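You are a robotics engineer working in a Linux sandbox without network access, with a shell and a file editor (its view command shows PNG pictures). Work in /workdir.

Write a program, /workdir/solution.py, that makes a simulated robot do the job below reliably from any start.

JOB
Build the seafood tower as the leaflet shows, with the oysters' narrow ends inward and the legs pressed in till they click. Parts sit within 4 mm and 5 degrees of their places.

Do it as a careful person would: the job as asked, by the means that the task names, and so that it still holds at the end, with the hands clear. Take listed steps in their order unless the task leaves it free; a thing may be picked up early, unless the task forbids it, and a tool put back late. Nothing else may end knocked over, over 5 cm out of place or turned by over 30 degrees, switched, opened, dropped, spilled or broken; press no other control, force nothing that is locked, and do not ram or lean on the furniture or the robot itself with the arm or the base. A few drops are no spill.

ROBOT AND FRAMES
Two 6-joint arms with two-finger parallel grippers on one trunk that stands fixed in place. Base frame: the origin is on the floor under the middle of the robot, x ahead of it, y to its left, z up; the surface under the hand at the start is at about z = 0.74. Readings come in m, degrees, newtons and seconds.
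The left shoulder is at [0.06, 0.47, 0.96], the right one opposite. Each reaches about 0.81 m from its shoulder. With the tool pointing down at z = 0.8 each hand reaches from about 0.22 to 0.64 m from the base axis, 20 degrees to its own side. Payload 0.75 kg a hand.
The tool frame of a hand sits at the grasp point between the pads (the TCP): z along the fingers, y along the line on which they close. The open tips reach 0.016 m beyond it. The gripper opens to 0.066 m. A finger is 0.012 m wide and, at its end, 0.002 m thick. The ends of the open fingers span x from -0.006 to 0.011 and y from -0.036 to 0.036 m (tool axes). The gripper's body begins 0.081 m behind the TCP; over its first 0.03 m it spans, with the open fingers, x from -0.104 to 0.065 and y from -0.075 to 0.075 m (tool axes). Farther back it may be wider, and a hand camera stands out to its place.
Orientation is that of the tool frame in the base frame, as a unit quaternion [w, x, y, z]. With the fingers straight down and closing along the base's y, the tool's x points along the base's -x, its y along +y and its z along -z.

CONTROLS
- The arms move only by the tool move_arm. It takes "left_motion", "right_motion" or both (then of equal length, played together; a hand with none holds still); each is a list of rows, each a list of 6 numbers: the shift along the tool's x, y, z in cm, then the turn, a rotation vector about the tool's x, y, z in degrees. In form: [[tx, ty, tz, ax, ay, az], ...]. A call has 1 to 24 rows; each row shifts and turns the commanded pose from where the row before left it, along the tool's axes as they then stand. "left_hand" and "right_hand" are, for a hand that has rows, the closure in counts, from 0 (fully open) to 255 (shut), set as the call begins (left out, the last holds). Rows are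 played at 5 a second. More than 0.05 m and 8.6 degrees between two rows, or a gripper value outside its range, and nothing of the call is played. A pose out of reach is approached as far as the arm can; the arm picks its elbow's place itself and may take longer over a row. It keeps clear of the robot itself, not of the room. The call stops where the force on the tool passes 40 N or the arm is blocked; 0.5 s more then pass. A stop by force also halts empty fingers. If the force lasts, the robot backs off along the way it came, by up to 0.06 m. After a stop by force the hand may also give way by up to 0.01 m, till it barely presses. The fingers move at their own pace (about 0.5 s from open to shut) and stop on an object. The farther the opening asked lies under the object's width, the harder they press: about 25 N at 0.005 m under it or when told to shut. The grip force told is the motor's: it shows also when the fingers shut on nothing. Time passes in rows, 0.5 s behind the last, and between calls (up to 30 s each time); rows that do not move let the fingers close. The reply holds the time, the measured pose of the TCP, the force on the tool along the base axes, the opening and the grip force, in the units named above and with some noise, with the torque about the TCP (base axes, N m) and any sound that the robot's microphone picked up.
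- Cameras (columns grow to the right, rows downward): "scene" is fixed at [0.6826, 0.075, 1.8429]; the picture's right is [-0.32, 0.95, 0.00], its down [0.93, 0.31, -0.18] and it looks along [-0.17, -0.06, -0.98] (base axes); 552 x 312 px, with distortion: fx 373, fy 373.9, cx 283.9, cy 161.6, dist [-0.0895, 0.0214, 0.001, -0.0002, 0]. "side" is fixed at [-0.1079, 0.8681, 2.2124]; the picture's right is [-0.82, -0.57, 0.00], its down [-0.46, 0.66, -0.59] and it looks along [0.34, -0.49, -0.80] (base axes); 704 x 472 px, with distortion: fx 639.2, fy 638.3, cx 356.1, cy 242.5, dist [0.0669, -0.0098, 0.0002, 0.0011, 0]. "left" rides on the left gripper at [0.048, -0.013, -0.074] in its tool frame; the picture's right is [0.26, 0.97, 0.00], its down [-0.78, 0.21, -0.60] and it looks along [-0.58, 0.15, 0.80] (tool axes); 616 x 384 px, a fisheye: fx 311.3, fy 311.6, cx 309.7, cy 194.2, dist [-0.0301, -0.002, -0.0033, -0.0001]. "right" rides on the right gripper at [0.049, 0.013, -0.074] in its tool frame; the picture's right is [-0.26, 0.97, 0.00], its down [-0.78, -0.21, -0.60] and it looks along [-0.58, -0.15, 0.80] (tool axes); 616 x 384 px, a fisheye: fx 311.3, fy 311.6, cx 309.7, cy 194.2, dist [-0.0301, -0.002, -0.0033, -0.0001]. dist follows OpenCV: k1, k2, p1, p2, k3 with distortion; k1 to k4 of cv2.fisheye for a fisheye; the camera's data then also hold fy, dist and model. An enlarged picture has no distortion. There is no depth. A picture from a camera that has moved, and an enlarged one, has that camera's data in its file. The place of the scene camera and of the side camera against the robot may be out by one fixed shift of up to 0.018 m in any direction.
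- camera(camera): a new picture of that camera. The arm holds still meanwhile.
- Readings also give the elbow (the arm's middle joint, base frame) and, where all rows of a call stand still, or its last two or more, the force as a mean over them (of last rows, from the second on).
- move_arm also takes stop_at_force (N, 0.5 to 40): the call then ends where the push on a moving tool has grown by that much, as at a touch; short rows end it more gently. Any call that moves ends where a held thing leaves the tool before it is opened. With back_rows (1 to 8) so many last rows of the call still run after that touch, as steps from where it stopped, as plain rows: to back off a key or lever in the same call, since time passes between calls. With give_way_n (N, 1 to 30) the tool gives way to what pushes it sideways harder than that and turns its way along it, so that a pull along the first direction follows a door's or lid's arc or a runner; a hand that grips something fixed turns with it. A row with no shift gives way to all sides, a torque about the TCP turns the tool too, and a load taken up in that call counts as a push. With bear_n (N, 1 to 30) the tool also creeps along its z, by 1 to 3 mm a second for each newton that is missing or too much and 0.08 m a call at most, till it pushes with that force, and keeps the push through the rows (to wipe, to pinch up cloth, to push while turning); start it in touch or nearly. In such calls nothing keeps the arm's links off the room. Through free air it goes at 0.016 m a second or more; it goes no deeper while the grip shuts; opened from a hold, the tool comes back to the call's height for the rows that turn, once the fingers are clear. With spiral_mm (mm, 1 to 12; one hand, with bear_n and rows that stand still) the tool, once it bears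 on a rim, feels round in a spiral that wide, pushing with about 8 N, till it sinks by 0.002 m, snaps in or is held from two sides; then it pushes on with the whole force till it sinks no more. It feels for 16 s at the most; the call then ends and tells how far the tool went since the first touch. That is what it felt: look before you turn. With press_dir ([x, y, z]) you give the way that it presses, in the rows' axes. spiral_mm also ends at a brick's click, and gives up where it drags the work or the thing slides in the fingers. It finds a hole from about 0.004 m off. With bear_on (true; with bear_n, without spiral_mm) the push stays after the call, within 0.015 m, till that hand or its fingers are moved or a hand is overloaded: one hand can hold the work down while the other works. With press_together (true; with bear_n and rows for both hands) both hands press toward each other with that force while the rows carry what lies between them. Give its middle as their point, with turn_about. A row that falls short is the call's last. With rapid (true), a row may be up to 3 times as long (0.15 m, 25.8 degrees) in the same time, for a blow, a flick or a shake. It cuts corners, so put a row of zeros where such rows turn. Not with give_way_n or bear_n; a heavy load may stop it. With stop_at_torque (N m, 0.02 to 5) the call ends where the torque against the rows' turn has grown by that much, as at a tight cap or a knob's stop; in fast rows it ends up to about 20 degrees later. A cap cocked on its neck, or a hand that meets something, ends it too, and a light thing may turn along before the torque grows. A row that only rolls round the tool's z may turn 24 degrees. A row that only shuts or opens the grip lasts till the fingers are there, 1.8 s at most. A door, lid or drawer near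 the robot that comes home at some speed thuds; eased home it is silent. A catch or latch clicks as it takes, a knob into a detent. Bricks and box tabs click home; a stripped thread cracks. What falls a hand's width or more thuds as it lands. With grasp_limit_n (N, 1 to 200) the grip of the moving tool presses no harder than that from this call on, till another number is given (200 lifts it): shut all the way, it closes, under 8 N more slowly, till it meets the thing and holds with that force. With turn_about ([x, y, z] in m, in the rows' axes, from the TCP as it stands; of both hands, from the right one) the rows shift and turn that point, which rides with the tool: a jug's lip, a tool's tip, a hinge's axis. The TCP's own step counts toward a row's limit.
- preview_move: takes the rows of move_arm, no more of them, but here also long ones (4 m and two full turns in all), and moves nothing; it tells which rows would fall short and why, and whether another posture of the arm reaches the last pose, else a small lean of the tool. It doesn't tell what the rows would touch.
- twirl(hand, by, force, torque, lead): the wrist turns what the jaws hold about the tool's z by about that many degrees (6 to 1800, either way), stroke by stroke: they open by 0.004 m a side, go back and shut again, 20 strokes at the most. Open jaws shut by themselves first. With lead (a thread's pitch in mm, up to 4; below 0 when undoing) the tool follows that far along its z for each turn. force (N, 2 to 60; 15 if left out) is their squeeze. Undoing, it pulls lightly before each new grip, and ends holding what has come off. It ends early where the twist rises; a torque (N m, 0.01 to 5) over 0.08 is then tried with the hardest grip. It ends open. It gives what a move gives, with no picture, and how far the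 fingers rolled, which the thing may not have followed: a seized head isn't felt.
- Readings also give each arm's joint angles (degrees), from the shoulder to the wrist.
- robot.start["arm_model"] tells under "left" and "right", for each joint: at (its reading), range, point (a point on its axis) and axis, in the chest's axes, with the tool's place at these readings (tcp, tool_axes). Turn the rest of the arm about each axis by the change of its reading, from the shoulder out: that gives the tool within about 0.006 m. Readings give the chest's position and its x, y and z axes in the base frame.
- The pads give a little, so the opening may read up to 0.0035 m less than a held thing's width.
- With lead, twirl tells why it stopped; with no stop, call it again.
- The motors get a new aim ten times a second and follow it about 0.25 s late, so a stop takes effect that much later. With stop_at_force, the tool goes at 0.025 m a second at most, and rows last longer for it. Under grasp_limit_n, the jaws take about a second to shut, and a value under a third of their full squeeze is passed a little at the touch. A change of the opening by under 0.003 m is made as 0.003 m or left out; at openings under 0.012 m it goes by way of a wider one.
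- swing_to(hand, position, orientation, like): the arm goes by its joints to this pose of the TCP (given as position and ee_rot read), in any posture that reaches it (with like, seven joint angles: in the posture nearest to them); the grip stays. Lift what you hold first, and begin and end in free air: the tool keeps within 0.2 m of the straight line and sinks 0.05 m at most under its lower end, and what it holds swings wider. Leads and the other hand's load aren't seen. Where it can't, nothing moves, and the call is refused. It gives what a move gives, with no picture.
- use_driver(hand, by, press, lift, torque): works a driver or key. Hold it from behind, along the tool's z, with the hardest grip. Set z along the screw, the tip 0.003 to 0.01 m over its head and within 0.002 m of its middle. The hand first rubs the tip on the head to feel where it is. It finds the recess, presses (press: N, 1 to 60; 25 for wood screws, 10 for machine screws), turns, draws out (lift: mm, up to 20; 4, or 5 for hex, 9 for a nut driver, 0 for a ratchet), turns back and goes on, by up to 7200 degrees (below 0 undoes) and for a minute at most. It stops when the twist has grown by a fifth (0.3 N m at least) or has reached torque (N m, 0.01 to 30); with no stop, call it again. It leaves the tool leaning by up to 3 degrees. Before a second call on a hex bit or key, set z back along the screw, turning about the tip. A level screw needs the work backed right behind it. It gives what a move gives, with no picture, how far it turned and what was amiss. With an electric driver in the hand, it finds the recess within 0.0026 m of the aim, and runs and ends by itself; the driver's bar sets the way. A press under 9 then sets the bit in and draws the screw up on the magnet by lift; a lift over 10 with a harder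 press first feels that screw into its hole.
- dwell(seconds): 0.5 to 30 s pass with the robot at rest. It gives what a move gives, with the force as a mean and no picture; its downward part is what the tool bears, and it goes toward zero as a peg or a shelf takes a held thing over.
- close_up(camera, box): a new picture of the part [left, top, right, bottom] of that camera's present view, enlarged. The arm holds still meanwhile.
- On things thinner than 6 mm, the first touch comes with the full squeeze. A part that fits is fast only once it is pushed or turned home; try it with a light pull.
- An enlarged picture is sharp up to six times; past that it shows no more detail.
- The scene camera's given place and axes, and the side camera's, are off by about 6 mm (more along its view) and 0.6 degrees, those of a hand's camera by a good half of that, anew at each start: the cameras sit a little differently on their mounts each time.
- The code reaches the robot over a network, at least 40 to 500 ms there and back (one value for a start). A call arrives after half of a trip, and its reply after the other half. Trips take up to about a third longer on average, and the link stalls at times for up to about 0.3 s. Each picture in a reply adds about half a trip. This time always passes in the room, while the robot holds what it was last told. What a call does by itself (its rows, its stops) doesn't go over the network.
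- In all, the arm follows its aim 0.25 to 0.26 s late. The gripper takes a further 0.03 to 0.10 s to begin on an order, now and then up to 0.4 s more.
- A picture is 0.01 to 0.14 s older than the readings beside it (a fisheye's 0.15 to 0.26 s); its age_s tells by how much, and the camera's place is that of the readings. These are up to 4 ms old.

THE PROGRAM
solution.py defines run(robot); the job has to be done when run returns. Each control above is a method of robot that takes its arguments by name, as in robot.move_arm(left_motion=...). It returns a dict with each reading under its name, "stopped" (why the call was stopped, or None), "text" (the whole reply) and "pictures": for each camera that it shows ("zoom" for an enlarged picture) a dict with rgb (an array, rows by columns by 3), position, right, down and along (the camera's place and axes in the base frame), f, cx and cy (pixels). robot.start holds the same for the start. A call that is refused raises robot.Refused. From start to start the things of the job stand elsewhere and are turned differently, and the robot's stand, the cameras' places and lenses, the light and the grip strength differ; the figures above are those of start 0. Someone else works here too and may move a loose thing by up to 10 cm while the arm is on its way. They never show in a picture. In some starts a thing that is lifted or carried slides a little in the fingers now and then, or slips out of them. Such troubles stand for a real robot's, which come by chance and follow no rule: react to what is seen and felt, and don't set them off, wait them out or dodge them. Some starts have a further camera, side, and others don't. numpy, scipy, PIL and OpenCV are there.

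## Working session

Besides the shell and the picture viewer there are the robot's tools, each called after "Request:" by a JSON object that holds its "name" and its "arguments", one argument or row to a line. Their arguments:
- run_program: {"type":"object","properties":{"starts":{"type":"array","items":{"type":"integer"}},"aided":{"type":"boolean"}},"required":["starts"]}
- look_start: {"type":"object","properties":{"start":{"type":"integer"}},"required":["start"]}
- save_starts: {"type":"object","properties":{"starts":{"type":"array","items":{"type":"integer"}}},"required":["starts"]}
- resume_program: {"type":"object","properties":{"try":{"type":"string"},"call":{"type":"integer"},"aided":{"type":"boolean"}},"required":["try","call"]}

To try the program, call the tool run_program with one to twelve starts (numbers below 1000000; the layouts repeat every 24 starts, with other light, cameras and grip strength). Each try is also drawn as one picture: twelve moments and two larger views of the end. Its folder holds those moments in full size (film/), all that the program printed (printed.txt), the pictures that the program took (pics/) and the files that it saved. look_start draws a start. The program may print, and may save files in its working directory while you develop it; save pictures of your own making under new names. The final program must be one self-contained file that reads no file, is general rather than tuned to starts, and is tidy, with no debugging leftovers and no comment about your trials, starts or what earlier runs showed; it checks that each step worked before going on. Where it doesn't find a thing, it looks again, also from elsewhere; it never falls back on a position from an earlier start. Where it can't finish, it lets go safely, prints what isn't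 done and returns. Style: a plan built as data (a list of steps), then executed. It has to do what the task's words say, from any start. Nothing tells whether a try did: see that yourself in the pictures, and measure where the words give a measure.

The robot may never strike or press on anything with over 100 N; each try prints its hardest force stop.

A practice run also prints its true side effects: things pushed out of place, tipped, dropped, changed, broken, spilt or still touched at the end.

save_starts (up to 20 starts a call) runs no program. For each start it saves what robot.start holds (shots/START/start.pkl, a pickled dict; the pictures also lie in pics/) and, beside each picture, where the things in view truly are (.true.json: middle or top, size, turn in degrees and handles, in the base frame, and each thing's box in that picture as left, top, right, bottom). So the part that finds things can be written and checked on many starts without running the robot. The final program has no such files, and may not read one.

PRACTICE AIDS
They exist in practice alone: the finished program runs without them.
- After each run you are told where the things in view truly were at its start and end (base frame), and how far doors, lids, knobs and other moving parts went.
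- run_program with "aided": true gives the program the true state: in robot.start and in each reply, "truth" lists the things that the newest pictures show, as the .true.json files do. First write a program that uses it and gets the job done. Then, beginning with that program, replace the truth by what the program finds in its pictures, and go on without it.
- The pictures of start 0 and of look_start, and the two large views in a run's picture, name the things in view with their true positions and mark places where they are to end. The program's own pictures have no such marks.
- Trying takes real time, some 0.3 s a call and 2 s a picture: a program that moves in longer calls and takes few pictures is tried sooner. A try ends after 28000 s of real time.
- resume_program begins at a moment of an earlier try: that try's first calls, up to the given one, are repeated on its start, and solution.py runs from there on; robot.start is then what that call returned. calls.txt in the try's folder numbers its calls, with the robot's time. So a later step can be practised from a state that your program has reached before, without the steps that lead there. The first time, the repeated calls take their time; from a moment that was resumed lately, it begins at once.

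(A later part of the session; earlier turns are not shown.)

Request:
{"name": "run_program", "arguments": {
  "starts": [144,145,146,147,148,149,150,157,164,165,166,167],
  "aided": true
}}

```text
start 144: the program ran to its end; ended at 1776 s after 867 calls; force stops 0; side effects: none; picture: runs/042_start144/film.png
truly, at the start (base frame, m): large ice platter middle [0.528, -0.055, 0.76], turned -93.0 degrees; oyster middle [0.367, 0.366, 0.755], turned 63.0 degrees; oyster middle [0.376, 0.269, 0.755], turned -8.0 degrees; oyster middle [0.374, 0.186, 0.755], turned 2.0 degrees; oyster middle [0.47, 0.349, 0.755], turned -5.0 degrees; oyster middle [0.468, 0.266, 0.755], turned 7.0 degrees; oyster middle [0.466, 0.183, 0.755], turned -4.0 degrees; lemon half middle [0.4, -0.275, 0.755], turned -97.0 degrees; lemon half middle [0.392, -0.341, 0.755], turned -97.0 degrees; lemon half middle [0.384, -0.406, 0.755], turned -97.0 degrees; sauce pot middle [0.376, -0.472, 0.761], turned -97.0 degrees; small ice dish middle [0.56, -0.364, 0.777], turned -97.0 degrees; prawn middle [0.549, 0.35, 0.752], turned 5.0 degrees; mussel middle [0.616, 0.281, 0.753], turned -128.0 degrees; prawn middle [0.548, 0.266, 0.752], turned -6.0 degrees; mussel middle [0.745, 0.262, 0.749], turned -114.0 degrees
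truly, at the end (base frame, m): large ice platter middle [0.529, -0.055, 0.76], turned -93.0 degrees; oyster middle [0.45, -0.003, 0.771], turned 148.0 degrees; oyster middle [0.444, -0.098, 0.771], turned -153.0 degrees; oyster middle [0.526, -0.15, 0.771], turned -94.0 degrees; oyster middle [0.534, 0.038, 0.771], turned 88.0 degrees; oyster middle [0.613, -0.012, 0.771], turned 27.0 degrees; oyster middle [0.608, -0.106, 0.771], turned -32.0 degrees; lemon half middle [0.59, 0.039, 0.771], turned -159.0 degrees; lemon half middle [0.581, -0.154, 0.771], turned -100.0 degrees; lemon half middle [0.418, -0.049, 0.771], turned -11.0 degrees; sauce pot middle [0.527, -0.055, 0.777], turned -10.0 degrees; small ice dish middle [0.522, -0.065, 0.904], turned 147.0 degrees; prawn middle [0.581, -0.054, 0.892], turned -3.0 degrees; mussel middle [0.551, -0.1, 0.892], turned -62.0 degrees; prawn middle [0.505, -0.009, 0.892], turned 118.0 degrees; mussel middle [0.557, -0.011, 0.892], turned 58.0 degrees
1 troubles 866 EVAL sa1 2.0mm 0deg z0 t0 | oy6 2.0mm 1deg z0 t0 | le3 1.4mm 0deg z0 t0 | sm1 1.8mm 0deg z0 t0 | pr2 3.5mm 1deg z2 t0 | mu2 2.9mm 1deg z2 t0

start 145: the program ran to its end; ended at 1426 s after 715 calls; force stops 0; side effects: none; picture: runs/042_start145/film.png
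truly, at the start (base frame, m): large ice platter middle [0.386, -0.152, 0.76], turned -89.0 degrees; oyster middle [0.291, 0.248, 0.755], turned 5.0 degrees; oyster middle [0.291, 0.165, 0.755], turned -7.0 degrees; oyster middle [0.296, 0.07, 0.755], turned 104.0 degrees; oyster middle [0.383, 0.248, 0.755], turned -4.0 degrees; oyster middle [0.383, 0.165, 0.755], turned 8.0 degrees; oyster middle [0.383, 0.082, 0.755], turned -3.0 degrees; lemon half middle [0.3, -0.376, 0.755], turned -92.0 degrees; lemon half middle [0.298, -0.442, 0.755], turned -92.0 degrees; lemon half middle [0.295, -0.508, 0.755], turned -92.0 degrees; sauce pot middle [0.292, -0.574, 0.761], turned -92.0 degrees; small ice dish middle [0.467, -0.45, 0.777], turned -92.0 degrees; prawn middle [0.463, 0.25, 0.752], turned 6.0 degrees; mussel middle [0.539, 0.232, 0.753], turned 30.0 degrees; prawn middle [0.463, 0.167, 0.752], turned -5.0 degrees; mussel middle [0.645, 0.101, 0.749], turned 43.0 degrees
truly, at the end (base frame, m): large ice platter middle [0.386, -0.152, 0.76], turned -89.0 degrees; oyster middle [0.302, -0.107, 0.771], turned 151.0 degrees; oyster middle [0.304, -0.202, 0.771], turned -149.0 degrees; oyster middle [0.386, -0.245, 0.771], turned -90.0 degrees; oyster middle [0.383, -0.057, 0.771], turned 90.0 degrees; oyster middle [0.467, -0.105, 0.771], turned 31.0 degrees; oyster middle [0.468, -0.2, 0.771], turned -30.0 degrees; lemon half middle [0.441, -0.055, 0.771], turned -166.0 degrees; lemon half middle [0.444, -0.249, 0.771], turned -91.0 degrees; lemon half middle [0.274, -0.152, 0.771], turned -166.0 degrees; sauce pot middle [0.386, -0.151, 0.777], turned -91.0 degrees; small ice dish middle [0.398, -0.152, 0.904], turned -89.0 degrees; prawn middle [0.356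, -0.108, 0.892], turned 118.0 degrees; mussel middle [0.335, -0.154, 0.892], turned -179.0 degrees; prawn middle [0.36, -0.198, 0.892], turned -122.0 degrees; mussel middle [0.411, -0.108, 0.892], turned 61.0 degrees
1 troubles 714 EVAL sa1 1.0mm 0deg z0 t0 | oy6 2.6mm 1deg z0 t0 | le3 2.0mm 0deg z0 t0 | sm1 1.5mm 0deg z0 t0 | pr2 3.3mm 3deg z2 t0 | mu2 1.8mm 0deg z2 t0

start 146: the program ran to its end; ended at 1699 s after 748 calls; force stops 0; side effects: none; picture: runs/042_start146/film.png
truly, at the start (base frame, m): large ice platter middle [0.429, -0.046, 0.76], turned -87.0 degrees; oyster middle [0.329, 0.347, 0.755], turned 4.0 degrees; oyster middle [0.328, 0.264, 0.755], turned -8.0 degrees; oyster middle [0.327, 0.181, 0.755], turned 2.0 degrees; oyster middle [0.421, 0.346, 0.755], turned -5.0 degrees; oyster middle [0.42, 0.263, 0.755], turned 7.0 degrees; oyster middle [0.419, 0.18, 0.755], turned -4.0 degrees; lemon half middle [0.326, -0.275, 0.755], turned -88.0 degrees; lemon half middle [0.328, -0.341, 0.755], turned -88.0 degrees; lemon half middle [0.331, -0.407, 0.755], turned -88.0 degrees; sauce pot middle [0.333, -0.473, 0.761], turned -88.0 degrees; small ice dish middle [0.498, -0.337, 0.777], turned -88.0 degrees; prawn middle [0.494, 0.366, 0.752], turned -98.0 degrees; mussel middle [0.724, 0.292, 0.749], turned 24.0 degrees; prawn middle [0.5, 0.264, 0.752], turned -6.0 degrees; mussel middle [0.566, 0.261, 0.753], turned 3.0 degrees
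truly, at the end (base frame, m): large ice platter middle [0.428, -0.046, 0.76], turned -87.0 degrees; oyster middle [0.344, -0.005, 0.771], turned 152.0 degrees; oyster middle [0.35, -0.096, 0.771], turned -146.0 degrees; oyster middle [0.433, -0.14, 0.771], turned -88.0 degrees; oyster middle [0.425, 0.048, 0.771], turned 92.0 degrees; oyster middle [0.51, 0.005, 0.771], turned 33.0 degrees; oyster middle [0.513, -0.091, 0.771], turned -27.0 degrees; lemon half middle [0.479, 0.053, 0.771], turned -132.0 degrees; lemon half middle [0.49, -0.141, 0.771], turned -88.0 degrees; lemon half middle [0.317, -0.05, 0.771], turned -174.0 degrees; sauce pot middle [0.428, -0.047, 0.777], turned -85.0 degrees; small ice dish middle [0.44, -0.045, 0.904], turned -87.0 degrees; prawn middle [0.399, -0.001, 0.892], turned 124.0 degrees; mussel middle [0.377, -0.047, 0.892], turned -178.0 degrees; prawn middle [0.406, -0.093, 0.892], turned -118.0 degrees; mussel middle [0.457, -0.089, 0.892], turned -58.0 degrees
1 troubles 747 EVAL sa1 1.0mm 0deg z0 t0 | oy6 2.4mm 1deg z0 t0 | le3 2.0mm 0deg z0 t0 | sm1 1.6mm 0deg z0 t0 | pr2 0.9mm 1deg z2 t0 | mu2 2.0mm 1deg z2 t0

start 147: the program ran to its end; ended at 1393 s after 676 calls; force stops 0; side effects: none; picture: runs/042_start147/film.png
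truly, at the start (base frame, m): large ice platter middle [0.38, -0.054, 0.76], turned -86.0 degrees; oyster middle [0.284, 0.354, 0.755], turned 5.0 degrees; oyster middle [0.284, 0.271, 0.755], turned -7.0 degrees; oyster middle [0.284, 0.188, 0.755], turned 3.0 degrees; oyster middle [0.376, 0.354, 0.755], turned -4.0 degrees; oyster middle [0.376, 0.271, 0.755], turned 8.0 degrees; oyster middle [0.376, 0.188, 0.755], turned -3.0 degrees; lemon half middle [0.285, -0.272, 0.755], turned -90.0 degrees; lemon half middle [0.285, -0.338, 0.755], turned -90.0 degrees; lemon half middle [0.285, -0.404, 0.755], turned -90.0 degrees; sauce pot middle [0.285, -0.47, 0.761], turned -90.0 degrees; small ice dish middle [0.455, -0.34, 0.777], turned -90.0 degrees; prawn middle [0.456, 0.357, 0.752], turned 6.0 degrees; mussel middle [0.639, 0.202, 0.749], turned -18.0 degrees; prawn middle [0.456, 0.273, 0.752], turned -5.0 degrees; mussel middle [0.522, 0.272, 0.753], turned 4.0 degrees
truly, at the end (base frame, m): large ice platter middle [0.38, -0.054, 0.76], turned -86.0 degrees; oyster middle [0.295, -0.012, 0.771], turned 155.0 degrees; oyster middle [0.304, -0.109, 0.771], turned -148.0 degrees; oyster middle [0.386, -0.147, 0.771], turned -86.0 degrees; oyster middle [0.372, 0.042, 0.771], turned 93.0 degrees; oyster middle [0.46, 0.001, 0.771], turned 35.0 degrees; oyster middle [0.468, -0.096, 0.771], turned -25.0 degrees; lemon half middle [0.428, 0.049, 0.771], turned 124.0 degrees; lemon half middle [0.443, -0.147, 0.771], turned -86.0 degrees; lemon half middle [0.268, -0.062, 0.771], turned -87.0 degrees; sauce pot middle [0.379, -0.053, 0.777], turned -86.0 degrees; small ice dish middle [0.392, -0.052, 0.904], turned -86.0 degrees; prawn middle [0.35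, -0.011, 0.892], turned 125.0 degrees; mussel middle [0.33, -0.056, 0.892], turned -176.0 degrees; prawn middle [0.361, -0.102, 0.892], turned -115.0 degrees; mussel middle [0.403, -0.01, 0.892], turned 66.0 degrees
1 troubles 675 EVAL sa1 1.4mm 0deg z0 t0 | oy6 3.3mm 2deg z0 t0 | le3 2.6mm 0deg z0 t0 | sm1 2.0mm 0deg z0 t0 | pr2 1.7mm 1deg z2 t0 | mu2 3.2mm 2deg z2 t0

start 148: the program ran to its end; ended at 1856 s after 813 calls; force stops 0; side effects: none; picture: runs/042_start148/film.png
truly, at the start (base frame, m): large ice platter middle [0.434, -0.056, 0.76], turned -90.0 degrees; oyster middle [0.325, 0.36, 0.755], turned 4.0 degrees; oyster middle [0.323, 0.277, 0.755], turned -8.0 degrees; oyster middle [0.321, 0.194, 0.755], turned 2.0 degrees; oyster middle [0.417, 0.358, 0.755], turned -5.0 degrees; oyster middle [0.415, 0.275, 0.755], turned 7.0 degrees; oyster middle [0.413, 0.192, 0.755], turned -4.0 degrees; lemon half middle [0.335, -0.272, 0.755], turned -90.0 degrees; lemon half middle [0.335, -0.338, 0.755], turned -90.0 degrees; lemon half middle [0.324, -0.403, 0.755], turned 1.0 degrees; sauce pot middle [0.335, -0.47, 0.761], turned -90.0 degrees; small ice dish middle [0.505, -0.34, 0.777], turned -90.0 degrees; prawn middle [0.497, 0.358, 0.752], turned 5.0 degrees; mussel middle [0.563, 0.354, 0.753], turned -7.0 degrees; prawn middle [0.495, 0.275, 0.752], turned -6.0 degrees; mussel middle [0.689, 0.188, 0.749], turned -177.0 degrees
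truly, at the end (base frame, m): large ice platter middle [0.434, -0.055, 0.76], turned -90.0 degrees; oyster middle [0.35, -0.008, 0.771], turned 151.0 degrees; oyster middle [0.351, -0.102, 0.771], turned -150.0 degrees; oyster middle [0.435, -0.152, 0.771], turned -90.0 degrees; oyster middle [0.432, 0.041, 0.771], turned 88.0 degrees; oyster middle [0.516, -0.009, 0.771], turned 29.0 degrees; oyster middle [0.515, -0.105, 0.771], turned -30.0 degrees; lemon half middle [0.488, 0.041, 0.771], turned -2.0 degrees; lemon half middle [0.491, -0.152, 0.771], turned -90.0 degrees; lemon half middle [0.322, -0.055, 0.771], turned 92.0 degrees; sauce pot middle [0.434, -0.056, 0.777], turned -91.0 degrees; small ice dish middle [0.428, -0.065, 0.904], turned 150.0 degrees; prawn middle [0.488, -0.055, 0.892], turned 0.0 degrees; mussel middle [0.46, -0.1, 0.892], turned -59.0 degrees; prawn middle [0.405, -0.01, 0.892], turned 119.0 degrees; mussel middle [0.382, -0.055, 0.892], turned 180.0 degrees
2 troubles 812 EVAL oy6 2.8mm 2deg z0 t0 | le3 2.2mm 0deg z0 t0 | sm1 1.2mm 0deg z0 t0 | pr3 2.9mm 1deg z2 t0 | mu2 1.3mm 1deg z2 t0

start 149: the program ran to its end; ended at 1608 s after 773 calls; force stops 0; side effects: none; picture: runs/042_start149/film.png
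truly, at the start (base frame, m): large ice platter middle [0.428, -0.054, 0.76], turned -86.0 degrees; oyster middle [0.327, 0.359, 0.755], turned 157.0 degrees; oyster middle [0.339, 0.261, 0.755], turned -8.0 degrees; oyster middle [0.338, 0.178, 0.755], turned 2.0 degrees; oyster middle [0.432, 0.343, 0.755], turned -5.0 degrees; oyster middle [0.431, 0.26, 0.755], turned 7.0 degrees; oyster middle [0.43, 0.177, 0.755], turned -4.0 degrees; lemon half middle [0.33, -0.275, 0.755], turned -92.0 degrees; lemon half middle [0.328, -0.341, 0.755], turned -92.0 degrees; lemon half middle [0.326, -0.407, 0.755], turned -92.0 degrees; sauce pot middle [0.323, -0.473, 0.761], turned -92.0 degrees; small ice dish middle [0.497, -0.349, 0.777], turned -92.0 degrees; prawn middle [0.511, 0.344, 0.752], turned 5.0 degrees; mussel middle [0.703, 0.262, 0.749], turned -55.0 degrees; prawn middle [0.511, 0.261, 0.752], turned -6.0 degrees; mussel middle [0.728, 0.35, 0.749], turned 168.0 degrees
truly, at the end (base frame, m): large ice platter middle [0.427, -0.055, 0.76], turned -86.0 degrees; oyster middle [0.342, -0.014, 0.771], turned 154.0 degrees; oyster middle [0.348, -0.109, 0.771], turned -145.0 degrees; oyster middle [0.436, -0.149, 0.771], turned -85.0 degrees; oyster middle [0.42, 0.038, 0.771], turned 94.0 degrees; oyster middle [0.505, -0.003, 0.771], turned 33.0 degrees; oyster middle [0.515, -0.096, 0.771], turned -28.0 degrees; lemon half middle [0.475, 0.046, 0.771], turned 93.0 degrees; lemon half middle [0.49, -0.148, 0.771], turned -87.0 degrees; lemon half middle [0.315, -0.063, 0.771], turned -177.0 degrees; sauce pot middle [0.429, -0.055, 0.777], turned -87.0 degrees; small ice dish middle [0.44, -0.054, 0.904], turned -86.0 degrees; prawn middle [0.398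, -0.012, 0.892], turned 125.0 degrees; mussel middle [0.45, -0.01, 0.892], turned 64.0 degrees; prawn middle [0.405, -0.104, 0.892], turned -117.0 degrees; mussel middle [0.378, -0.058, 0.892], turned -176.0 degrees
1 troubles 772 EVAL sa1 2.0mm 0deg z0 t0 | oy6 2.7mm 2deg z0 t0 | le3 1.1mm 0deg z0 t0 | sm1 2.5mm 0deg z0 t0 | pr2 2.7mm 1deg z2 t2 | mu2 2.2mm 0deg z2 t0

start 150: the program ran to its end; ended at 1602 s after 714 calls; force stops 0; side effects: none; picture: runs/042_start150/film.png
truly, at the start (base frame, m): large ice platter middle [0.43, -0.061, 0.76], turned -90.0 degrees; oyster middle [0.308, 0.354, 0.755], turned 28.0 degrees; oyster middle [0.329, 0.259, 0.755], turned -6.0 degrees; oyster middle [0.33, 0.176, 0.755], turned 4.0 degrees; oyster middle [0.42, 0.343, 0.755], turned -3.0 degrees; oyster middle [0.421, 0.26, 0.755], turned 9.0 degrees; oyster middle [0.422, 0.177, 0.755], turned -2.0 degrees; lemon half middle [0.335, -0.272, 0.755], turned -90.0 degrees; lemon half middle [0.335, -0.338, 0.755], turned -90.0 degrees; lemon half middle [0.335, -0.404, 0.755], turned -90.0 degrees; sauce pot middle [0.335, -0.47, 0.761], turned -90.0 degrees; small ice dish middle [0.505, -0.34, 0.777], turned -90.0 degrees; prawn middle [0.5, 0.346, 0.752], turned 7.0 degrees; mussel middle [0.576, 0.326, 0.753], turned -156.0 degrees; prawn middle [0.501, 0.262, 0.752], turned -4.0 degrees; mussel middle [0.567, 0.261, 0.753], turned 5.0 degrees
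truly, at the end (base frame, m): large ice platter middle [0.43, -0.061, 0.76], turned -90.0 degrees; oyster middle [0.349, -0.012, 0.771], turned 150.0 degrees; oyster middle [0.347, -0.108, 0.771], turned -150.0 degrees; oyster middle [0.43, -0.156, 0.771], turned -90.0 degrees; oyster middle [0.43, 0.035, 0.771], turned 90.0 degrees; oyster middle [0.511, -0.015, 0.771], turned 31.0 degrees; oyster middle [0.513, -0.11, 0.771], turned -29.0 degrees; lemon half middle [0.486, 0.034, 0.771], turned -165.0 degrees; lemon half middle [0.484, -0.159, 0.771], turned -91.0 degrees; lemon half middle [0.318, -0.059, 0.771], turned -90.0 degrees; sauce pot middle [0.43, -0.06, 0.777], turned -91.0 degrees; small ice dish middle [0.442, -0.061, 0.904], turned -90.0 degrees; prawn middle [0.402, -0.016, 0.892], turned 119.0 degrees; mussel middle [0.378, -0.06, 0.892], turned -179.0 degrees; prawn middle [0.405, -0.106, 0.892], turned -121.0 degrees; mussel middle [0.456, -0.106, 0.892], turned -61.0 degrees
0 troubles 713 EVAL sa1 1.0mm 0deg z0 t0 | oy6 2.0mm 1deg z0 t0 | le3 2.2mm 0deg z0 t0 | sm1 1.5mm 0deg z0 t0 | pr2 2.2mm 1deg z2 t0 | mu2 2.7mm 1deg z2 t0

start 157: the program ran to its end; ended at 1675 s after 800 calls; force stops 0; side effects: none; picture: runs/042_start157/film.png
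truly, at the start (base frame, m): large ice platter middle [0.457, -0.107, 0.76], turned -176.0 degrees; oyster middle [0.382, 0.301, 0.755], turned 6.0 degrees; oyster middle [0.383, 0.218, 0.755], turned -6.0 degrees; oyster middle [0.385, 0.135, 0.755], turned 4.0 degrees; oyster middle [0.474, 0.302, 0.755], turned -3.0 degrees; oyster middle [0.475, 0.219, 0.755], turned 9.0 degrees; oyster middle [0.477, 0.136, 0.755], turned -2.0 degrees; lemon half middle [0.385, -0.322, 0.755], turned -90.0 degrees; lemon half middle [0.385, -0.388, 0.755], turned -90.0 degrees; lemon half middle [0.385, -0.454, 0.755], turned -90.0 degrees; sauce pot middle [0.385, -0.52, 0.761], turned -90.0 degrees; small ice dish middle [0.555, -0.39, 0.777], turned -90.0 degrees; prawn middle [0.553, 0.306, 0.752], turned 7.0 degrees; mussel middle [0.733, 0.227, 0.749], turned -147.0 degrees; prawn middle [0.555, 0.223, 0.752], turned -4.0 degrees; mussel middle [0.728, 0.314, 0.749], turned -16.0 degrees
truly, at the end (base frame, m): large ice platter middle [0.457, -0.107, 0.76], turned -176.0 degrees; oyster middle [0.363, -0.113, 0.771], turned -176.0 degrees; oyster middle [0.414, -0.193, 0.771], turned -118.0 degrees; oyster middle [0.51, -0.186, 0.771], turned -55.0 degrees; oyster middle [0.404, -0.028, 0.771], turned 125.0 degrees; oyster middle [0.5, -0.023, 0.771], turned 66.0 degrees; oyster middle [0.552, -0.102, 0.771], turned 4.0 degrees; lemon half middle [0.45, 0.006, 0.771], turned -160.0 degrees; lemon half middle [0.558, -0.156, 0.771], turned -86.0 degrees; lemon half middle [0.365, -0.168, 0.771], turned -131.0 degrees; sauce pot middle [0.456, -0.108, 0.777], turned -86.0 degrees; small ice dish middle [0.466, -0.101, 0.904], turned -56.0 degrees; prawn middle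 [0.407, -0.085, 0.892], turned 154.0 degrees; mussel middle [0.453, -0.056, 0.892], turned 94.0 degrees; prawn middle [0.463, -0.16, 0.892], turned -86.0 degrees; mussel middle [0.416, -0.136, 0.892], turned -147.0 degrees
0 troubles 799 EVAL sa1 1.4mm 0deg z0 t0 | oy6 1.9mm 2deg z0 t0 | le3 1.8mm 0deg z0 t0 | sm1 0.3mm 0deg z0 t0 | pr2 1.8mm 0deg z2 t0 | mu2 1.2mm 1deg z2 t0

start 164: the program ran to its end; ended at 1433 s after 704 calls; force stops 0; side effects: none; picture: runs/042_start164/film.png
truly, at the start (base frame, m): large ice platter middle [0.442, -0.155, 0.76], turned -91.0 degrees; oyster middle [0.278, 0.269, 0.755], turned -59.0 degrees; oyster middle [0.281, 0.167, 0.755], turned -5.0 degrees; oyster middle [0.275, 0.08, 0.755], turned 67.0 degrees; oyster middle [0.37, 0.253, 0.755], turned -2.0 degrees; oyster middle [0.373, 0.17, 0.755], turned 10.0 degrees; oyster middle [0.376, 0.087, 0.755], turned -1.0 degrees; lemon half middle [0.285, -0.372, 0.755], turned -90.0 degrees; lemon half middle [0.285, -0.438, 0.755], turned -90.0 degrees; lemon half middle [0.285, -0.504, 0.755], turned -90.0 degrees; sauce pot middle [0.285, -0.57, 0.761], turned -90.0 degrees; small ice dish middle [0.455, -0.44, 0.777], turned -90.0 degrees; prawn middle [0.449, 0.258, 0.752], turned 8.0 degrees; mussel middle [0.516, 0.259, 0.753], turned -4.0 degrees; prawn middle [0.453, 0.175, 0.752], turned -3.0 degrees; mussel middle [0.605, 0.087, 0.749], turned -64.0 degrees
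truly, at the end (base frame, m): large ice platter middle [0.442, -0.155, 0.76], turned -91.0 degrees; oyster middle [0.359, -0.106, 0.771], turned 148.0 degrees; oyster middle [0.359, -0.201, 0.771], turned -151.0 degrees; oyster middle [0.441, -0.249, 0.771], turned -91.0 degrees; oyster middle [0.443, -0.061, 0.771], turned 89.0 degrees; oyster middle [0.526, -0.109, 0.771], turned 30.0 degrees; oyster middle [0.524, -0.206, 0.771], turned -32.0 degrees; lemon half middle [0.5, -0.061, 0.771], turned 28.0 degrees; lemon half middle [0.495, -0.255, 0.771], turned -91.0 degrees; lemon half middle [0.33, -0.152, 0.771], turned -166.0 degrees; sauce pot middle [0.442, -0.154, 0.777], turned -91.0 degrees; small ice dish middle [0.453, -0.156, 0.904], turned -91.0 degrees; prawn middle [0.416, -0.111, 0.892], turned 120.0 degrees; mussel middle [0.391, -0.155, 0.892], turned 179.0 degrees; prawn middle [0.417, -0.201, 0.892], turned -121.0 degrees; mussel middle [0.465, -0.201, 0.892], turned -60.0 degrees
0 troubles 703 EVAL sa1 1.0mm 0deg z0 t0 | oy6 2.1mm 1deg z0 t0 | le3 2.4mm 0deg z0 t0 | sm1 1.0mm 0deg z0 t0 | pr2 1.3mm 1deg z2 t0 | mu2 2.3mm 1deg z2 t0

start 165: the program ran to its end; ended at 1745 s after 817 calls; force stops 0; side effects: none; picture: runs/042_start165/film.png
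truly, at the start (base frame, m): large ice platter middle [0.496, -0.051, 0.76], turned -92.0 degrees; oyster middle [0.371, 0.343, 0.755], turned -27.0 degrees; oyster middle [0.391, 0.265, 0.755], turned -7.0 degrees; oyster middle [0.391, 0.182, 0.755], turned 3.0 degrees; oyster middle [0.483, 0.348, 0.755], turned -4.0 degrees; oyster middle [0.483, 0.265, 0.755], turned 8.0 degrees; oyster middle [0.483, 0.182, 0.755], turned -3.0 degrees; lemon half middle [0.388, -0.272, 0.755], turned -92.0 degrees; lemon half middle [0.386, -0.338, 0.755], turned -92.0 degrees; lemon half middle [0.384, -0.404, 0.755], turned -92.0 degrees; sauce pot middle [0.382, -0.47, 0.761], turned -92.0 degrees; small ice dish middle [0.556, -0.345, 0.777], turned -92.0 degrees; prawn middle [0.563, 0.35, 0.752], turned 6.0 degrees; mussel middle [0.727, 0.343, 0.749], turned -81.0 degrees; prawn middle [0.563, 0.267, 0.752], turned -5.0 degrees; mussel middle [0.645, 0.249, 0.753], turned -55.0 degrees
truly, at the end (base frame, m): large ice platter middle [0.496, -0.052, 0.76], turned -92.0 degrees; oyster middle [0.416, -0.001, 0.771], turned 148.0 degrees; oyster middle [0.413, -0.096, 0.771], turned -151.0 degrees; oyster middle [0.494, -0.145, 0.771], turned -91.0 degrees; oyster middle [0.5, 0.042, 0.771], turned 88.0 degrees; oyster middle [0.578, -0.008, 0.771], turned 26.0 degrees; oyster middle [0.578, -0.103, 0.771], turned -32.0 degrees; lemon half middle [0.557, 0.043, 0.771], turned -93.0 degrees; lemon half middle [0.548, -0.151, 0.771], turned -94.0 degrees; lemon half middle [0.385, -0.047, 0.771], turned -4.0 degrees; sauce pot middle [0.498, -0.051, 0.777], turned -63.0 degrees; small ice dish middle [0.508, -0.052, 0.904], turned -92.0 degrees; prawn middle [0.472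, -0.006, 0.892], turned 118.0 degrees; mussel middle [0.447, -0.048, 0.892], turned 178.0 degrees; prawn middle [0.472, -0.095, 0.892], turned -124.0 degrees; mussel middle [0.525, -0.007, 0.892], turned 59.0 degrees
2 troubles 816 EVAL sa1 2.2mm 0deg z0 t0 | oy6 2.3mm 2deg z0 t0 | le3 1.6mm 0deg z0 t0 | sm1 1.6mm 0deg z0 t0 | pr2 2.9mm 2deg z2 t0 | mu2 1.9mm 1deg z2 t0

start 166: the program ran to its end; ended at 1794 s after 866 calls; force stops 0; side effects: none; picture: runs/042_start166/film.png
truly, at the start (base frame, m): large ice platter middle [0.532, -0.101, 0.76], turned -94.0 degrees; oyster middle [0.391, 0.298, 0.755], turned 5.0 degrees; oyster middle [0.391, 0.215, 0.755], turned -7.0 degrees; oyster middle [0.378, 0.133, 0.755], turned -8.0 degrees; oyster middle [0.483, 0.298, 0.755], turned -4.0 degrees; oyster middle [0.483, 0.215, 0.755], turned 8.0 degrees; oyster middle [0.483, 0.132, 0.755], turned -3.0 degrees; lemon half middle [0.385, -0.322, 0.755], turned -90.0 degrees; lemon half middle [0.385, -0.388, 0.755], turned -90.0 degrees; lemon half middle [0.385, -0.454, 0.755], turned -90.0 degrees; sauce pot middle [0.385, -0.52, 0.761], turned -90.0 degrees; small ice dish middle [0.555, -0.39, 0.777], turned -90.0 degrees; prawn middle [0.563, 0.3, 0.752], turned 6.0 degrees; mussel middle [0.629, 0.298, 0.753], turned -6.0 degrees; prawn middle [0.563, 0.217, 0.752], turned -5.0 degrees; mussel middle [0.629, 0.215, 0.753], turned 4.0 degrees
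truly, at the end (base frame, m): large ice platter middle [0.533, -0.101, 0.76], turned -94.0 degrees; oyster middle [0.54, -0.006, 0.771], turned 89.0 degrees; oyster middle [0.619, -0.059, 0.771], turned 26.0 degrees; oyster middle [0.525, -0.197, 0.771], turned -94.0 degrees; oyster middle [0.447, -0.144, 0.771], turned -155.0 degrees; oyster middle [0.457, -0.048, 0.771], turned 146.0 degrees; oyster middle [0.611, -0.154, 0.771], turned -34.0 degrees; lemon half middle [0.595, -0.007, 0.771], turned 59.0 degrees; lemon half middle [0.582, -0.202, 0.771], turned -91.0 degrees; lemon half middle [0.42, -0.093, 0.771], turned -91.0 degrees; sauce pot middle [0.533, -0.101, 0.777], turned -151.0 degrees; small ice dish middle [0.526, -0.111, 0.904], turned 146.0 degrees; prawn middle [0.586, -0.105, 0.892], turned -5.0 degrees; mussel middle [0.562, -0.059, 0.892], turned 56.0 degrees; prawn middle [0.509, -0.055, 0.892], turned 115.0 degrees; mussel middle [0.481, -0.097, 0.892], turned 179.0 degrees
3 troubles 865 EVAL sa1 0.0mm 0deg z0 t0 | oy6 2.8mm 3deg z0 t0 | le3 1.3mm 0deg z0 t0 | sm1 1.7mm 0deg z0 t0 | pr2 1.8mm 1deg z2 t0 | mu2 1.9mm 3deg z2 t0

start 167: the program ran to its end; ended at 1853 s after 842 calls; force stops 0; side effects: none; picture: runs/042_start167/film.png
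truly, at the start (base frame, m): large ice platter middle [0.509, -0.053, 0.76], turned -91.0 degrees; oyster middle [0.426, 0.357, 0.755], turned 4.0 degrees; oyster middle [0.425, 0.274, 0.755], turned -8.0 degrees; oyster middle [0.412, 0.17, 0.755], turned 123.0 degrees; oyster middle [0.518, 0.356, 0.755], turned -5.0 degrees; oyster middle [0.517, 0.273, 0.755], turned 7.0 degrees; oyster middle [0.516, 0.19, 0.755], turned -4.0 degrees; lemon half middle [0.426, -0.27, 0.755], turned -91.0 degrees; lemon half middle [0.425, -0.336, 0.755], turned -91.0 degrees; lemon half middle [0.424, -0.402, 0.755], turned -91.0 degrees; sauce pot middle [0.423, -0.468, 0.761], turned -91.0 degrees; small ice dish middle [0.594, -0.34, 0.777], turned -91.0 degrees; prawn middle [0.598, 0.357, 0.752], turned 5.0 degrees; mussel middle [0.751, 0.265, 0.749], turned -86.0 degrees; prawn middle [0.597, 0.274, 0.752], turned -6.0 degrees; mussel middle [0.67, 0.37, 0.753], turned -7.0 degrees
truly, at the end (base frame, m): large ice platter middle [0.509, -0.053, 0.76], turned -91.0 degrees; oyster middle [0.426, -0.005, 0.771], turned 149.0 degrees; oyster middle [0.425, -0.099, 0.771], turned -151.0 degrees; oyster middle [0.509, -0.148, 0.771], turned -92.0 degrees; oyster middle [0.512, 0.041, 0.771], turned 90.0 degrees; oyster middle [0.593, -0.006, 0.771], turned 28.0 degrees; oyster middle [0.59, -0.103, 0.771], turned -30.0 degrees; lemon half middle [0.565, 0.043, 0.771], turned 150.0 degrees; lemon half middle [0.564, -0.15, 0.771], turned -92.0 degrees; lemon half middle [0.397, -0.052, 0.771], turned -2.0 degrees; sauce pot middle [0.507, -0.053, 0.777], turned -91.0 degrees; small ice dish middle [0.592, -0.308, 0.777], turned -86.0 degrees; prawn middle [0.598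, 0.357, 0.752], turned 5.0 degrees; mussel middle [0.751, 0.265, 0.749], turned -86.0 degrees; prawn middle [0.597, 0.274, 0.752], turned -6.0 degrees; mussel middle [0.67, 0.37, 0.753], turned -7.0 degrees
stopping: gave up on: plug leg at 240 degrees on the platter
not done: 11 plug leg at 240 degrees on the platter
14 troubles 841 EVAL sa1 2.0mm 0deg z0 t0 | oy6 1.8mm 1deg z0 t0 | le3 1.7mm 0deg z0 t0 | sm1 265.8mm 5deg z127 t0 | pr2 624.3mm 130deg z10 t0 | mu2 636.3mm 150deg z14 t0
```

```bash
cd /workdir; ls; ls runs | tail -15; grep TROUBLE runs/042_start167/notes.txt | head -40
```

```text
dev
pics
runs
shots
solution.py
start0
viz
039_start143
040_start129
041_start133
042_start144
042_start145
042_start146
042_start147
042_start148
042_start149
042_start150
042_start157
042_start164
042_start165
042_start166
042_start167
335 TROUBLE the platter did not show where it should
490 TROUBLE the right arm stopped in row 8 (right hand): the held thing left the tool; the commanded pose is now the measured one
502 TROUBLE the leg was not where it had been
584 TROUBLE the leg was not where it had been
657 TROUBLE no leg is to be found
754 TROUBLE the leg was not where it had been
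758 TROUBLE the leg was not where it had been
770 TROUBLE the fingers did not get round the leg alone
780 TROUBLE the fingers did not get round the leg alone
792 TROUBLE the fingers did not get round the leg alone
804 TROUBLE the fingers did not get round the leg alone
816 TROUBLE the fingers did not get round the leg alone
827 TROUBLE the fingers did not get round the leg alone
838 TROUBLE the fingers did not get round the leg alone
```

```bash
cd /workdir/dev; wc src/*.py; cat nv.py | head -40; cat final.py
```

```text
   172    719   5579 src/p1_core.py
   347   2339  18087 src/p2_fit.py
   163   1456  10020 src/p3_models.py
   220   1279  10837 src/p4_arm.py
   279   2029  15823 src/p5_room.py
   457   3334  27076 src/p6_job.py
   470   2718  23407 src/p7_job.py
   100    776   6536 src/rec.py
     8     30    269 src/x_a.py
     1      0      1 src/x_all.py
    25    179   1506 src/x_b.py
    20    231   1909 src/x_drag.py
    29    210   2199 src/x_drop.py
    15    135   1157 src/x_fall.py
    29    278   2524 src/x_flank.py
    27    285   2148 src/x_leg.py
    41    436   3445 src/x_leg2.py
    16    149   1136 src/x_leg3.py
    33    297   2219 src/x_leg4.py
    49    488   3770 src/x_leg5.py
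    14    129    953 src/x_n.py
     1      5     36 src/x_oy.py
    26    209   1893 src/x_tip.py
    36    325   2938 src/x_tip2.py
     1      7     51 src/x_top.py
    27     57   1727 src/x_views.py
  2606  18100 147246 total
import sys,re
# compact notes: one line per hop;  python nv.py RUN [lo hi]
f=f'/workdir/runs/{sys.argv[1]}/notes.txt'; lo=int(sys.argv[2]) if len(sys.argv)>2 else 0; hi=int(sys.argv[3]) if len(sys.argv)>3 else 1e9
full=len(sys.argv)>2
r1=lambda s:re.sub(r'\s+',' ',re.sub(r'-?\d+\.\d*',lambda m:f'{float(m.group()):.1f}'.replace('-0.0','0').replace('.0',''),s)).replace('[ ','[').replace(' ]',']')
r0=lambda s:re.sub(r'\s+',' ',re.sub(r'-?\d+\.\d*',lambda m:f'{round(float(m.group()))}',s)).replace('[ ','[').replace(' ]',']')
nums=lambda s:[float(x) for x in re.findall(r'-?\d+\.?\d*',s)]
out=''; last=None; res=0
for l in open(f):
    m=re.match(r'(\d+) +(\S+) ?(.*)',l.strip())
    if not m: continue
    c,k,rest=int(m.group(1)),m.group(2),m.group(3)
    if c<lo or c>hi or k in('calibration','thing','fingers','STATE') or (k=='survey' and not full): continue
    if k=='fit':
        q=re.match(r'(\D+) (\d\.\d+) (\d+)',rest)
        if (c,q.group(1))!=last and (full or float(q.group(2))<.56): out+=f' {q.group(1)[:2]}{float(q.group(2))*100:.0f}'+(f'/{q.group(3)}@{c}' if float(q.group(2))<.56 else '')
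        last=(c,q.group(1))
    elif k=='plan': print(out) if out else 0; out=f'{c} '+r0(rest).replace('left','L').replace('right','R')
    elif k=='hop': out+=' >'+('' if 'True' in rest else 'REST')+r0(rest.split()[1])
    elif k=='held':
        v=nums(rest)
        if full or max(map(abs,v))>3.5: out+=' H'+r0(rest)
    elif k=='result':
        v=nums(rest); e=(v[0]**2+v[1]**2)**.5; a=v[5] if rest[:2] in('oy','pr','mu') else 0
        if full or e>2 or abs(a)>2.5: out+=f' ={rest[:2]}{e:.1f}/{a:.0f}'
    elif k in('pick','place'):
        if full or nums(rest)[0]>1.9: out+=f' {k}'+r1(rest)
    elif k=='gap': out+=' G'+r0(rest)
    elif k in('down','press','off') and not full: out+=' '+k[0]+'%.0f/%.0f'%tuple(nums(rest)[-2:])
    elif k=='>>': out+=' >>'+rest[:40] if 'stopped' not in rest and not rest.startswith('stops so far') else ''
    elif k=='TROUBLE': out+=f' !!{c} '+rest[:90]
    else: out+=f' {k}'+r1(rest)
print(out)
import re,ast,sys,collections
s=''.join(open(f'/workdir/dev/src/{n}.py').read() for n in 'p1_core p2_fit p3_models p4_arm p5_room p6_job p7_job'.split())
s=''.join(l for l in s.splitlines(True) if not l.rstrip().endswith('# dev'))
out=sys.argv[1] if len(sys.argv)>1 else '/workdir/solution.py'
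open(out,'w').write(s)
t=ast.parse(s); exec(compile(s,out,'exec'),{})
loads=collections.Counter(n.id for n in ast.walk(t) if isinstance(n,ast.Name) and isinstance(n.ctx,ast.Load))
attrs=collections.Counter(n.attr for n in ast.walk(t) if isinstance(n,ast.Attribute) and isinstance(n.ctx,ast.Load))
strs={n.value for n in ast.walk(t) if isinstance(n,ast.Constant) and isinstance(n.value,str)}
for n in ast.walk(t):
    if isinstance(n,(ast.FunctionDef,ast.ClassDef)) and not(loads[n.name] or attrs[n.name] or n.name in strs or n.name.startswith('__')): print('unused def',n.name)
    if isinstance(n,ast.Attribute) and isinstance(n.ctx,ast.Store) and not attrs[n.attr]: print('unused attr',n.attr)
    if isinstance(n,ast.alias) and not loads[n.asname or n.name]: print('unused import',n.name)
    if isinstance(n,ast.FunctionDef):
        ld={m.id for m in ast.walk(n) if isinstance(m,ast.Name) and isinstance(m.ctx,ast.Load)}
        for m in ast.walk(n):
            if isinstance(m,ast.Name) and isinstance(m.ctx,ast.Store) and m.id not in ld and m.id!='_': print('unused local',n.name,m.id)
            if isinstance(m,ast.arg) and m.arg not in ld and m.arg not in('self','_'): print('unused arg',n.name,m.arg)
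for n in t.body:
    if isinstance(n,ast.Assign):
        for m in ast.walk(n):
            if isinstance(m,ast.Name) and isinstance(m.ctx,ast.Store) and not loads[m.id]: print('unused global',m.id)
import builtins
stores={n.id for n in ast.walk(t) if isinstance(n,ast.Name) and isinstance(n.ctx,ast.Store)}|{n.name for n in ast.walk(t) if isinstance(n,(ast.FunctionDef,ast.ClassDef,ast.ExceptHandler))}|{n.arg for n in ast.walk(t) if isinstance(n,ast.arg)}|{n.asname or n.name for n in ast.walk(t) if isinstance(n,ast.alias)}
print('undefined',[n for n in loads if n not in stores and not hasattr(builtins,n)])
L=s.splitlines(); print(len(L),'lines; >120:',sum(len(l)>120 for l in L),'max',max(map(len,L)))
```

```bash
cd /workdir/dev; python nv.py 042_start167 400 850 | cut -c1-900
```

```text
 le100 pl90 =le0.5/0
401 leg R -35 0 14 29 18 39 le100 pick0.7 [0.4 -0.2 0.6] -0.8 G14 le95 H[1 1 0] [1 -1 0] >7 le78 H[0 -1 0] [0 0 0] >8 pl100 place0 [0.3 -0.3 17.5] -1.1 down[0.9 -0.1 10.3] 1.2 down[1.6 0.1 5.1] 3.8 down[1.6 0 5] -0.7 down[1.7 0.2 5] 4.5 presserright -38 21 pl0/0@430 le86 pin6.7 [-3.1 -2.4 3] press8 [0 0 2.5] 8.6 >>heard: snap press15 [-0.8 -0.5 1.2] 16.3 off[-1.1 -0.5 1] 1.1
438 leg R -20 0 14 29 7 18 le97 pick1.4 [0.5 -0.6 1.2] -0.1 G14 le93 H[1 0 -1] [0 -1 0] >18 le79 H[0 0 0] [0 -1 0] >11 pl62 place0 [0.3 -0.2 18.6] -1.5 down[-0.3 -0.3 14] 0.2 down[0.3 -0.2 9.6] 1 down[-0.6 -0.6 4.5] 0.6 down[0.8 0.4 1.6] 4.5 down[1.1 0.6 1.5] 6.9 down[1.6 0.9 1.4] 7.1 presserright -25 10.8 pl74 le75 pin6.8 [0.4 -0.5 3.8] press8 [0.2 -0.5 3.4] 3.7 >>heard: snap press15 [0.7 -0.4 2.2] 18.7 off[0.1 -0.7 2.1] -0.2
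479 leg R -10 0 14 29 3 5 le62 pick1.3 [0 -0.5 -1.2] -0.8 G14 !!490 the right arm stopped in row 8 (right hand): the held thing left the tool; the commanded p le57 le100
496 leg R -5 0 14 29 1 2 le50/36@498 le60 le83 !!502 the leg was not where it had been
502 leg R -5 0 14 29 1 2 le49/36@504 le26/19@506 le38/20@508 le48/15@511 huntleg [656.4 -402.5 743] verdictNone 0 surveyleft -0.1 0.3 ['leg'] le14/10@518 surveyleft 0.1 0.3 ['leg'] surveyright -0.1 0.3 ['leg'] le100 huntleg [539.4 -392.2 743] verdictNone 0 surveyright 0.1 0.3 ['leg'] surveyleft 0 0.4 ['leg'] le17/12@531 surveyleft 0.2 0.3 ['leg'] le83 huntleg [518.9 -442.7 743] verdictNone 0 surveyright 0 0.4 ['leg'] le20/14@538 surveyright 0.2 0.3 ['leg'] surveyleft -0.1 0.2 ['leg'] le37/22@543 surveyleft 0.1 0.2 ['leg'] le21/11@546 surveyright -0.1 0.2 ['leg'] le100 huntleg [561.9 -252.2 743] verdictNone 0 surveyright 0.1 0.2 ['leg'] le0/0@553 surveyleft 0.2 0.4 ['leg'] le0/0@555 surveyleft -0.1 0.4 ['leg'] surveyright 0.2 0.4 ['leg'] le12/6@560 huntleg [484.9 -432.2 743] verdictNone 0 surveyright -0.1 0.4 ['leg'] surveyleft 0 0.1 ['leg'] le20/14@567 surveyleft 0 0.3 ['leg'] le20/14@57
701 leg R -10 0 14 29 3 5 le0/0@704 le22/8@706 le57 le46/33@711 huntleg [690.8 -429.3 743] le28/18@713 nearleg 0.3 0.9 0 nearleg 0.2 0.9 0 nearleg 0.1 0.9 0 nearleg 0.1 1 0 verdictleg 17 huntleg [596.3 -420.3 743] le7/5@715 nearleg 0.1 0.9 0 verdictleg 4 surveyleft -0.1 0.3 ['leg'] le16/11@720 surveyleft 0.1 0.3 ['leg'] le27/16@723 huntleg [511.4 -374.2 743] verdictNone 0 surveyright -0.1 0.3 ['leg'] le28/17@727 huntleg [542.4 -257.2 743] verdictNone 0 surveyright 0.1 0.3 ['leg'] surveyleft 0 0.4 ['leg'] le17/12@735 surveyleft 0.2 0.3 ['leg'] le57 huntleg [529.4 -423.2 743] verdictNone 0 surveyright 0 0.4 ['leg'] le20/14@742 surveyright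 0.2 0.3 ['leg'] surveyleft -0.1 0.2 ['leg'] le36/19@747 surveyleft 0.1 0.2 ['leg'] le38/26@750 huntleg [507.4 -342.2 743] verdictNone 0 surveyright -0.1 0.2 ['leg'] le88 surveyright 0.1 0.2 [] !!754 the leg was not where it had been
754 leg R 0 0 14 29 0 0 le0/0@756 le71 !!758 the leg was not where it had been
758 leg R 0 0 14 29 0 0 le75 pick1 [-0.8 -0.6 -0.1] -0.2 G0 !!770 the fingers did not get round the leg alone
770 leg R 0 0 14 29 0 0 le84 pick1.3 [-1.1 -0.6 0] -1.3 G0 !!780 the fingers did not get round the leg alone
780 leg R 0 0 14 29 0 0 le81 pick0.9 [-0.1 -0.6 0.6] -0.2 G0 !!792 the fingers did not get round the leg alone
792 leg R 0 0 14 29 0 0 le78 pick1.3 [0.1 0.4 -1.3] -2.1 G0 !!804 the fingers did not get round the leg alone
804 leg R -15 0 14 29 4 9 le77 pick0.4 [-0.1 0.2 -0.4] -0.2 G0 !!816 the fingers did not get round the leg alone
816 leg R 0 0 14 29 22 45 le74 pick1.6 [1.1 0.4 1] -0.5 G0 !!827 the fingers did not get round the leg alone
827 leg R 0 0 14 29 22 45 le81 pick1.6 [-1.5 -0.1 -0.5] -0.2 G0 !!838 the fingers did not get round the leg alone EVALsa1 2mm 0deg z0 t0 | oy6 1.8mm 1deg z0 t0 | le3 1.7mm 0deg z0 t0 | sm1 265.8mm 5deg z127 t0 | pr2 624.3mm 130deg z10 t0 | mu2 636.3mm 150deg z14 t0 ENDreal 2045.6 cpu 72
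```

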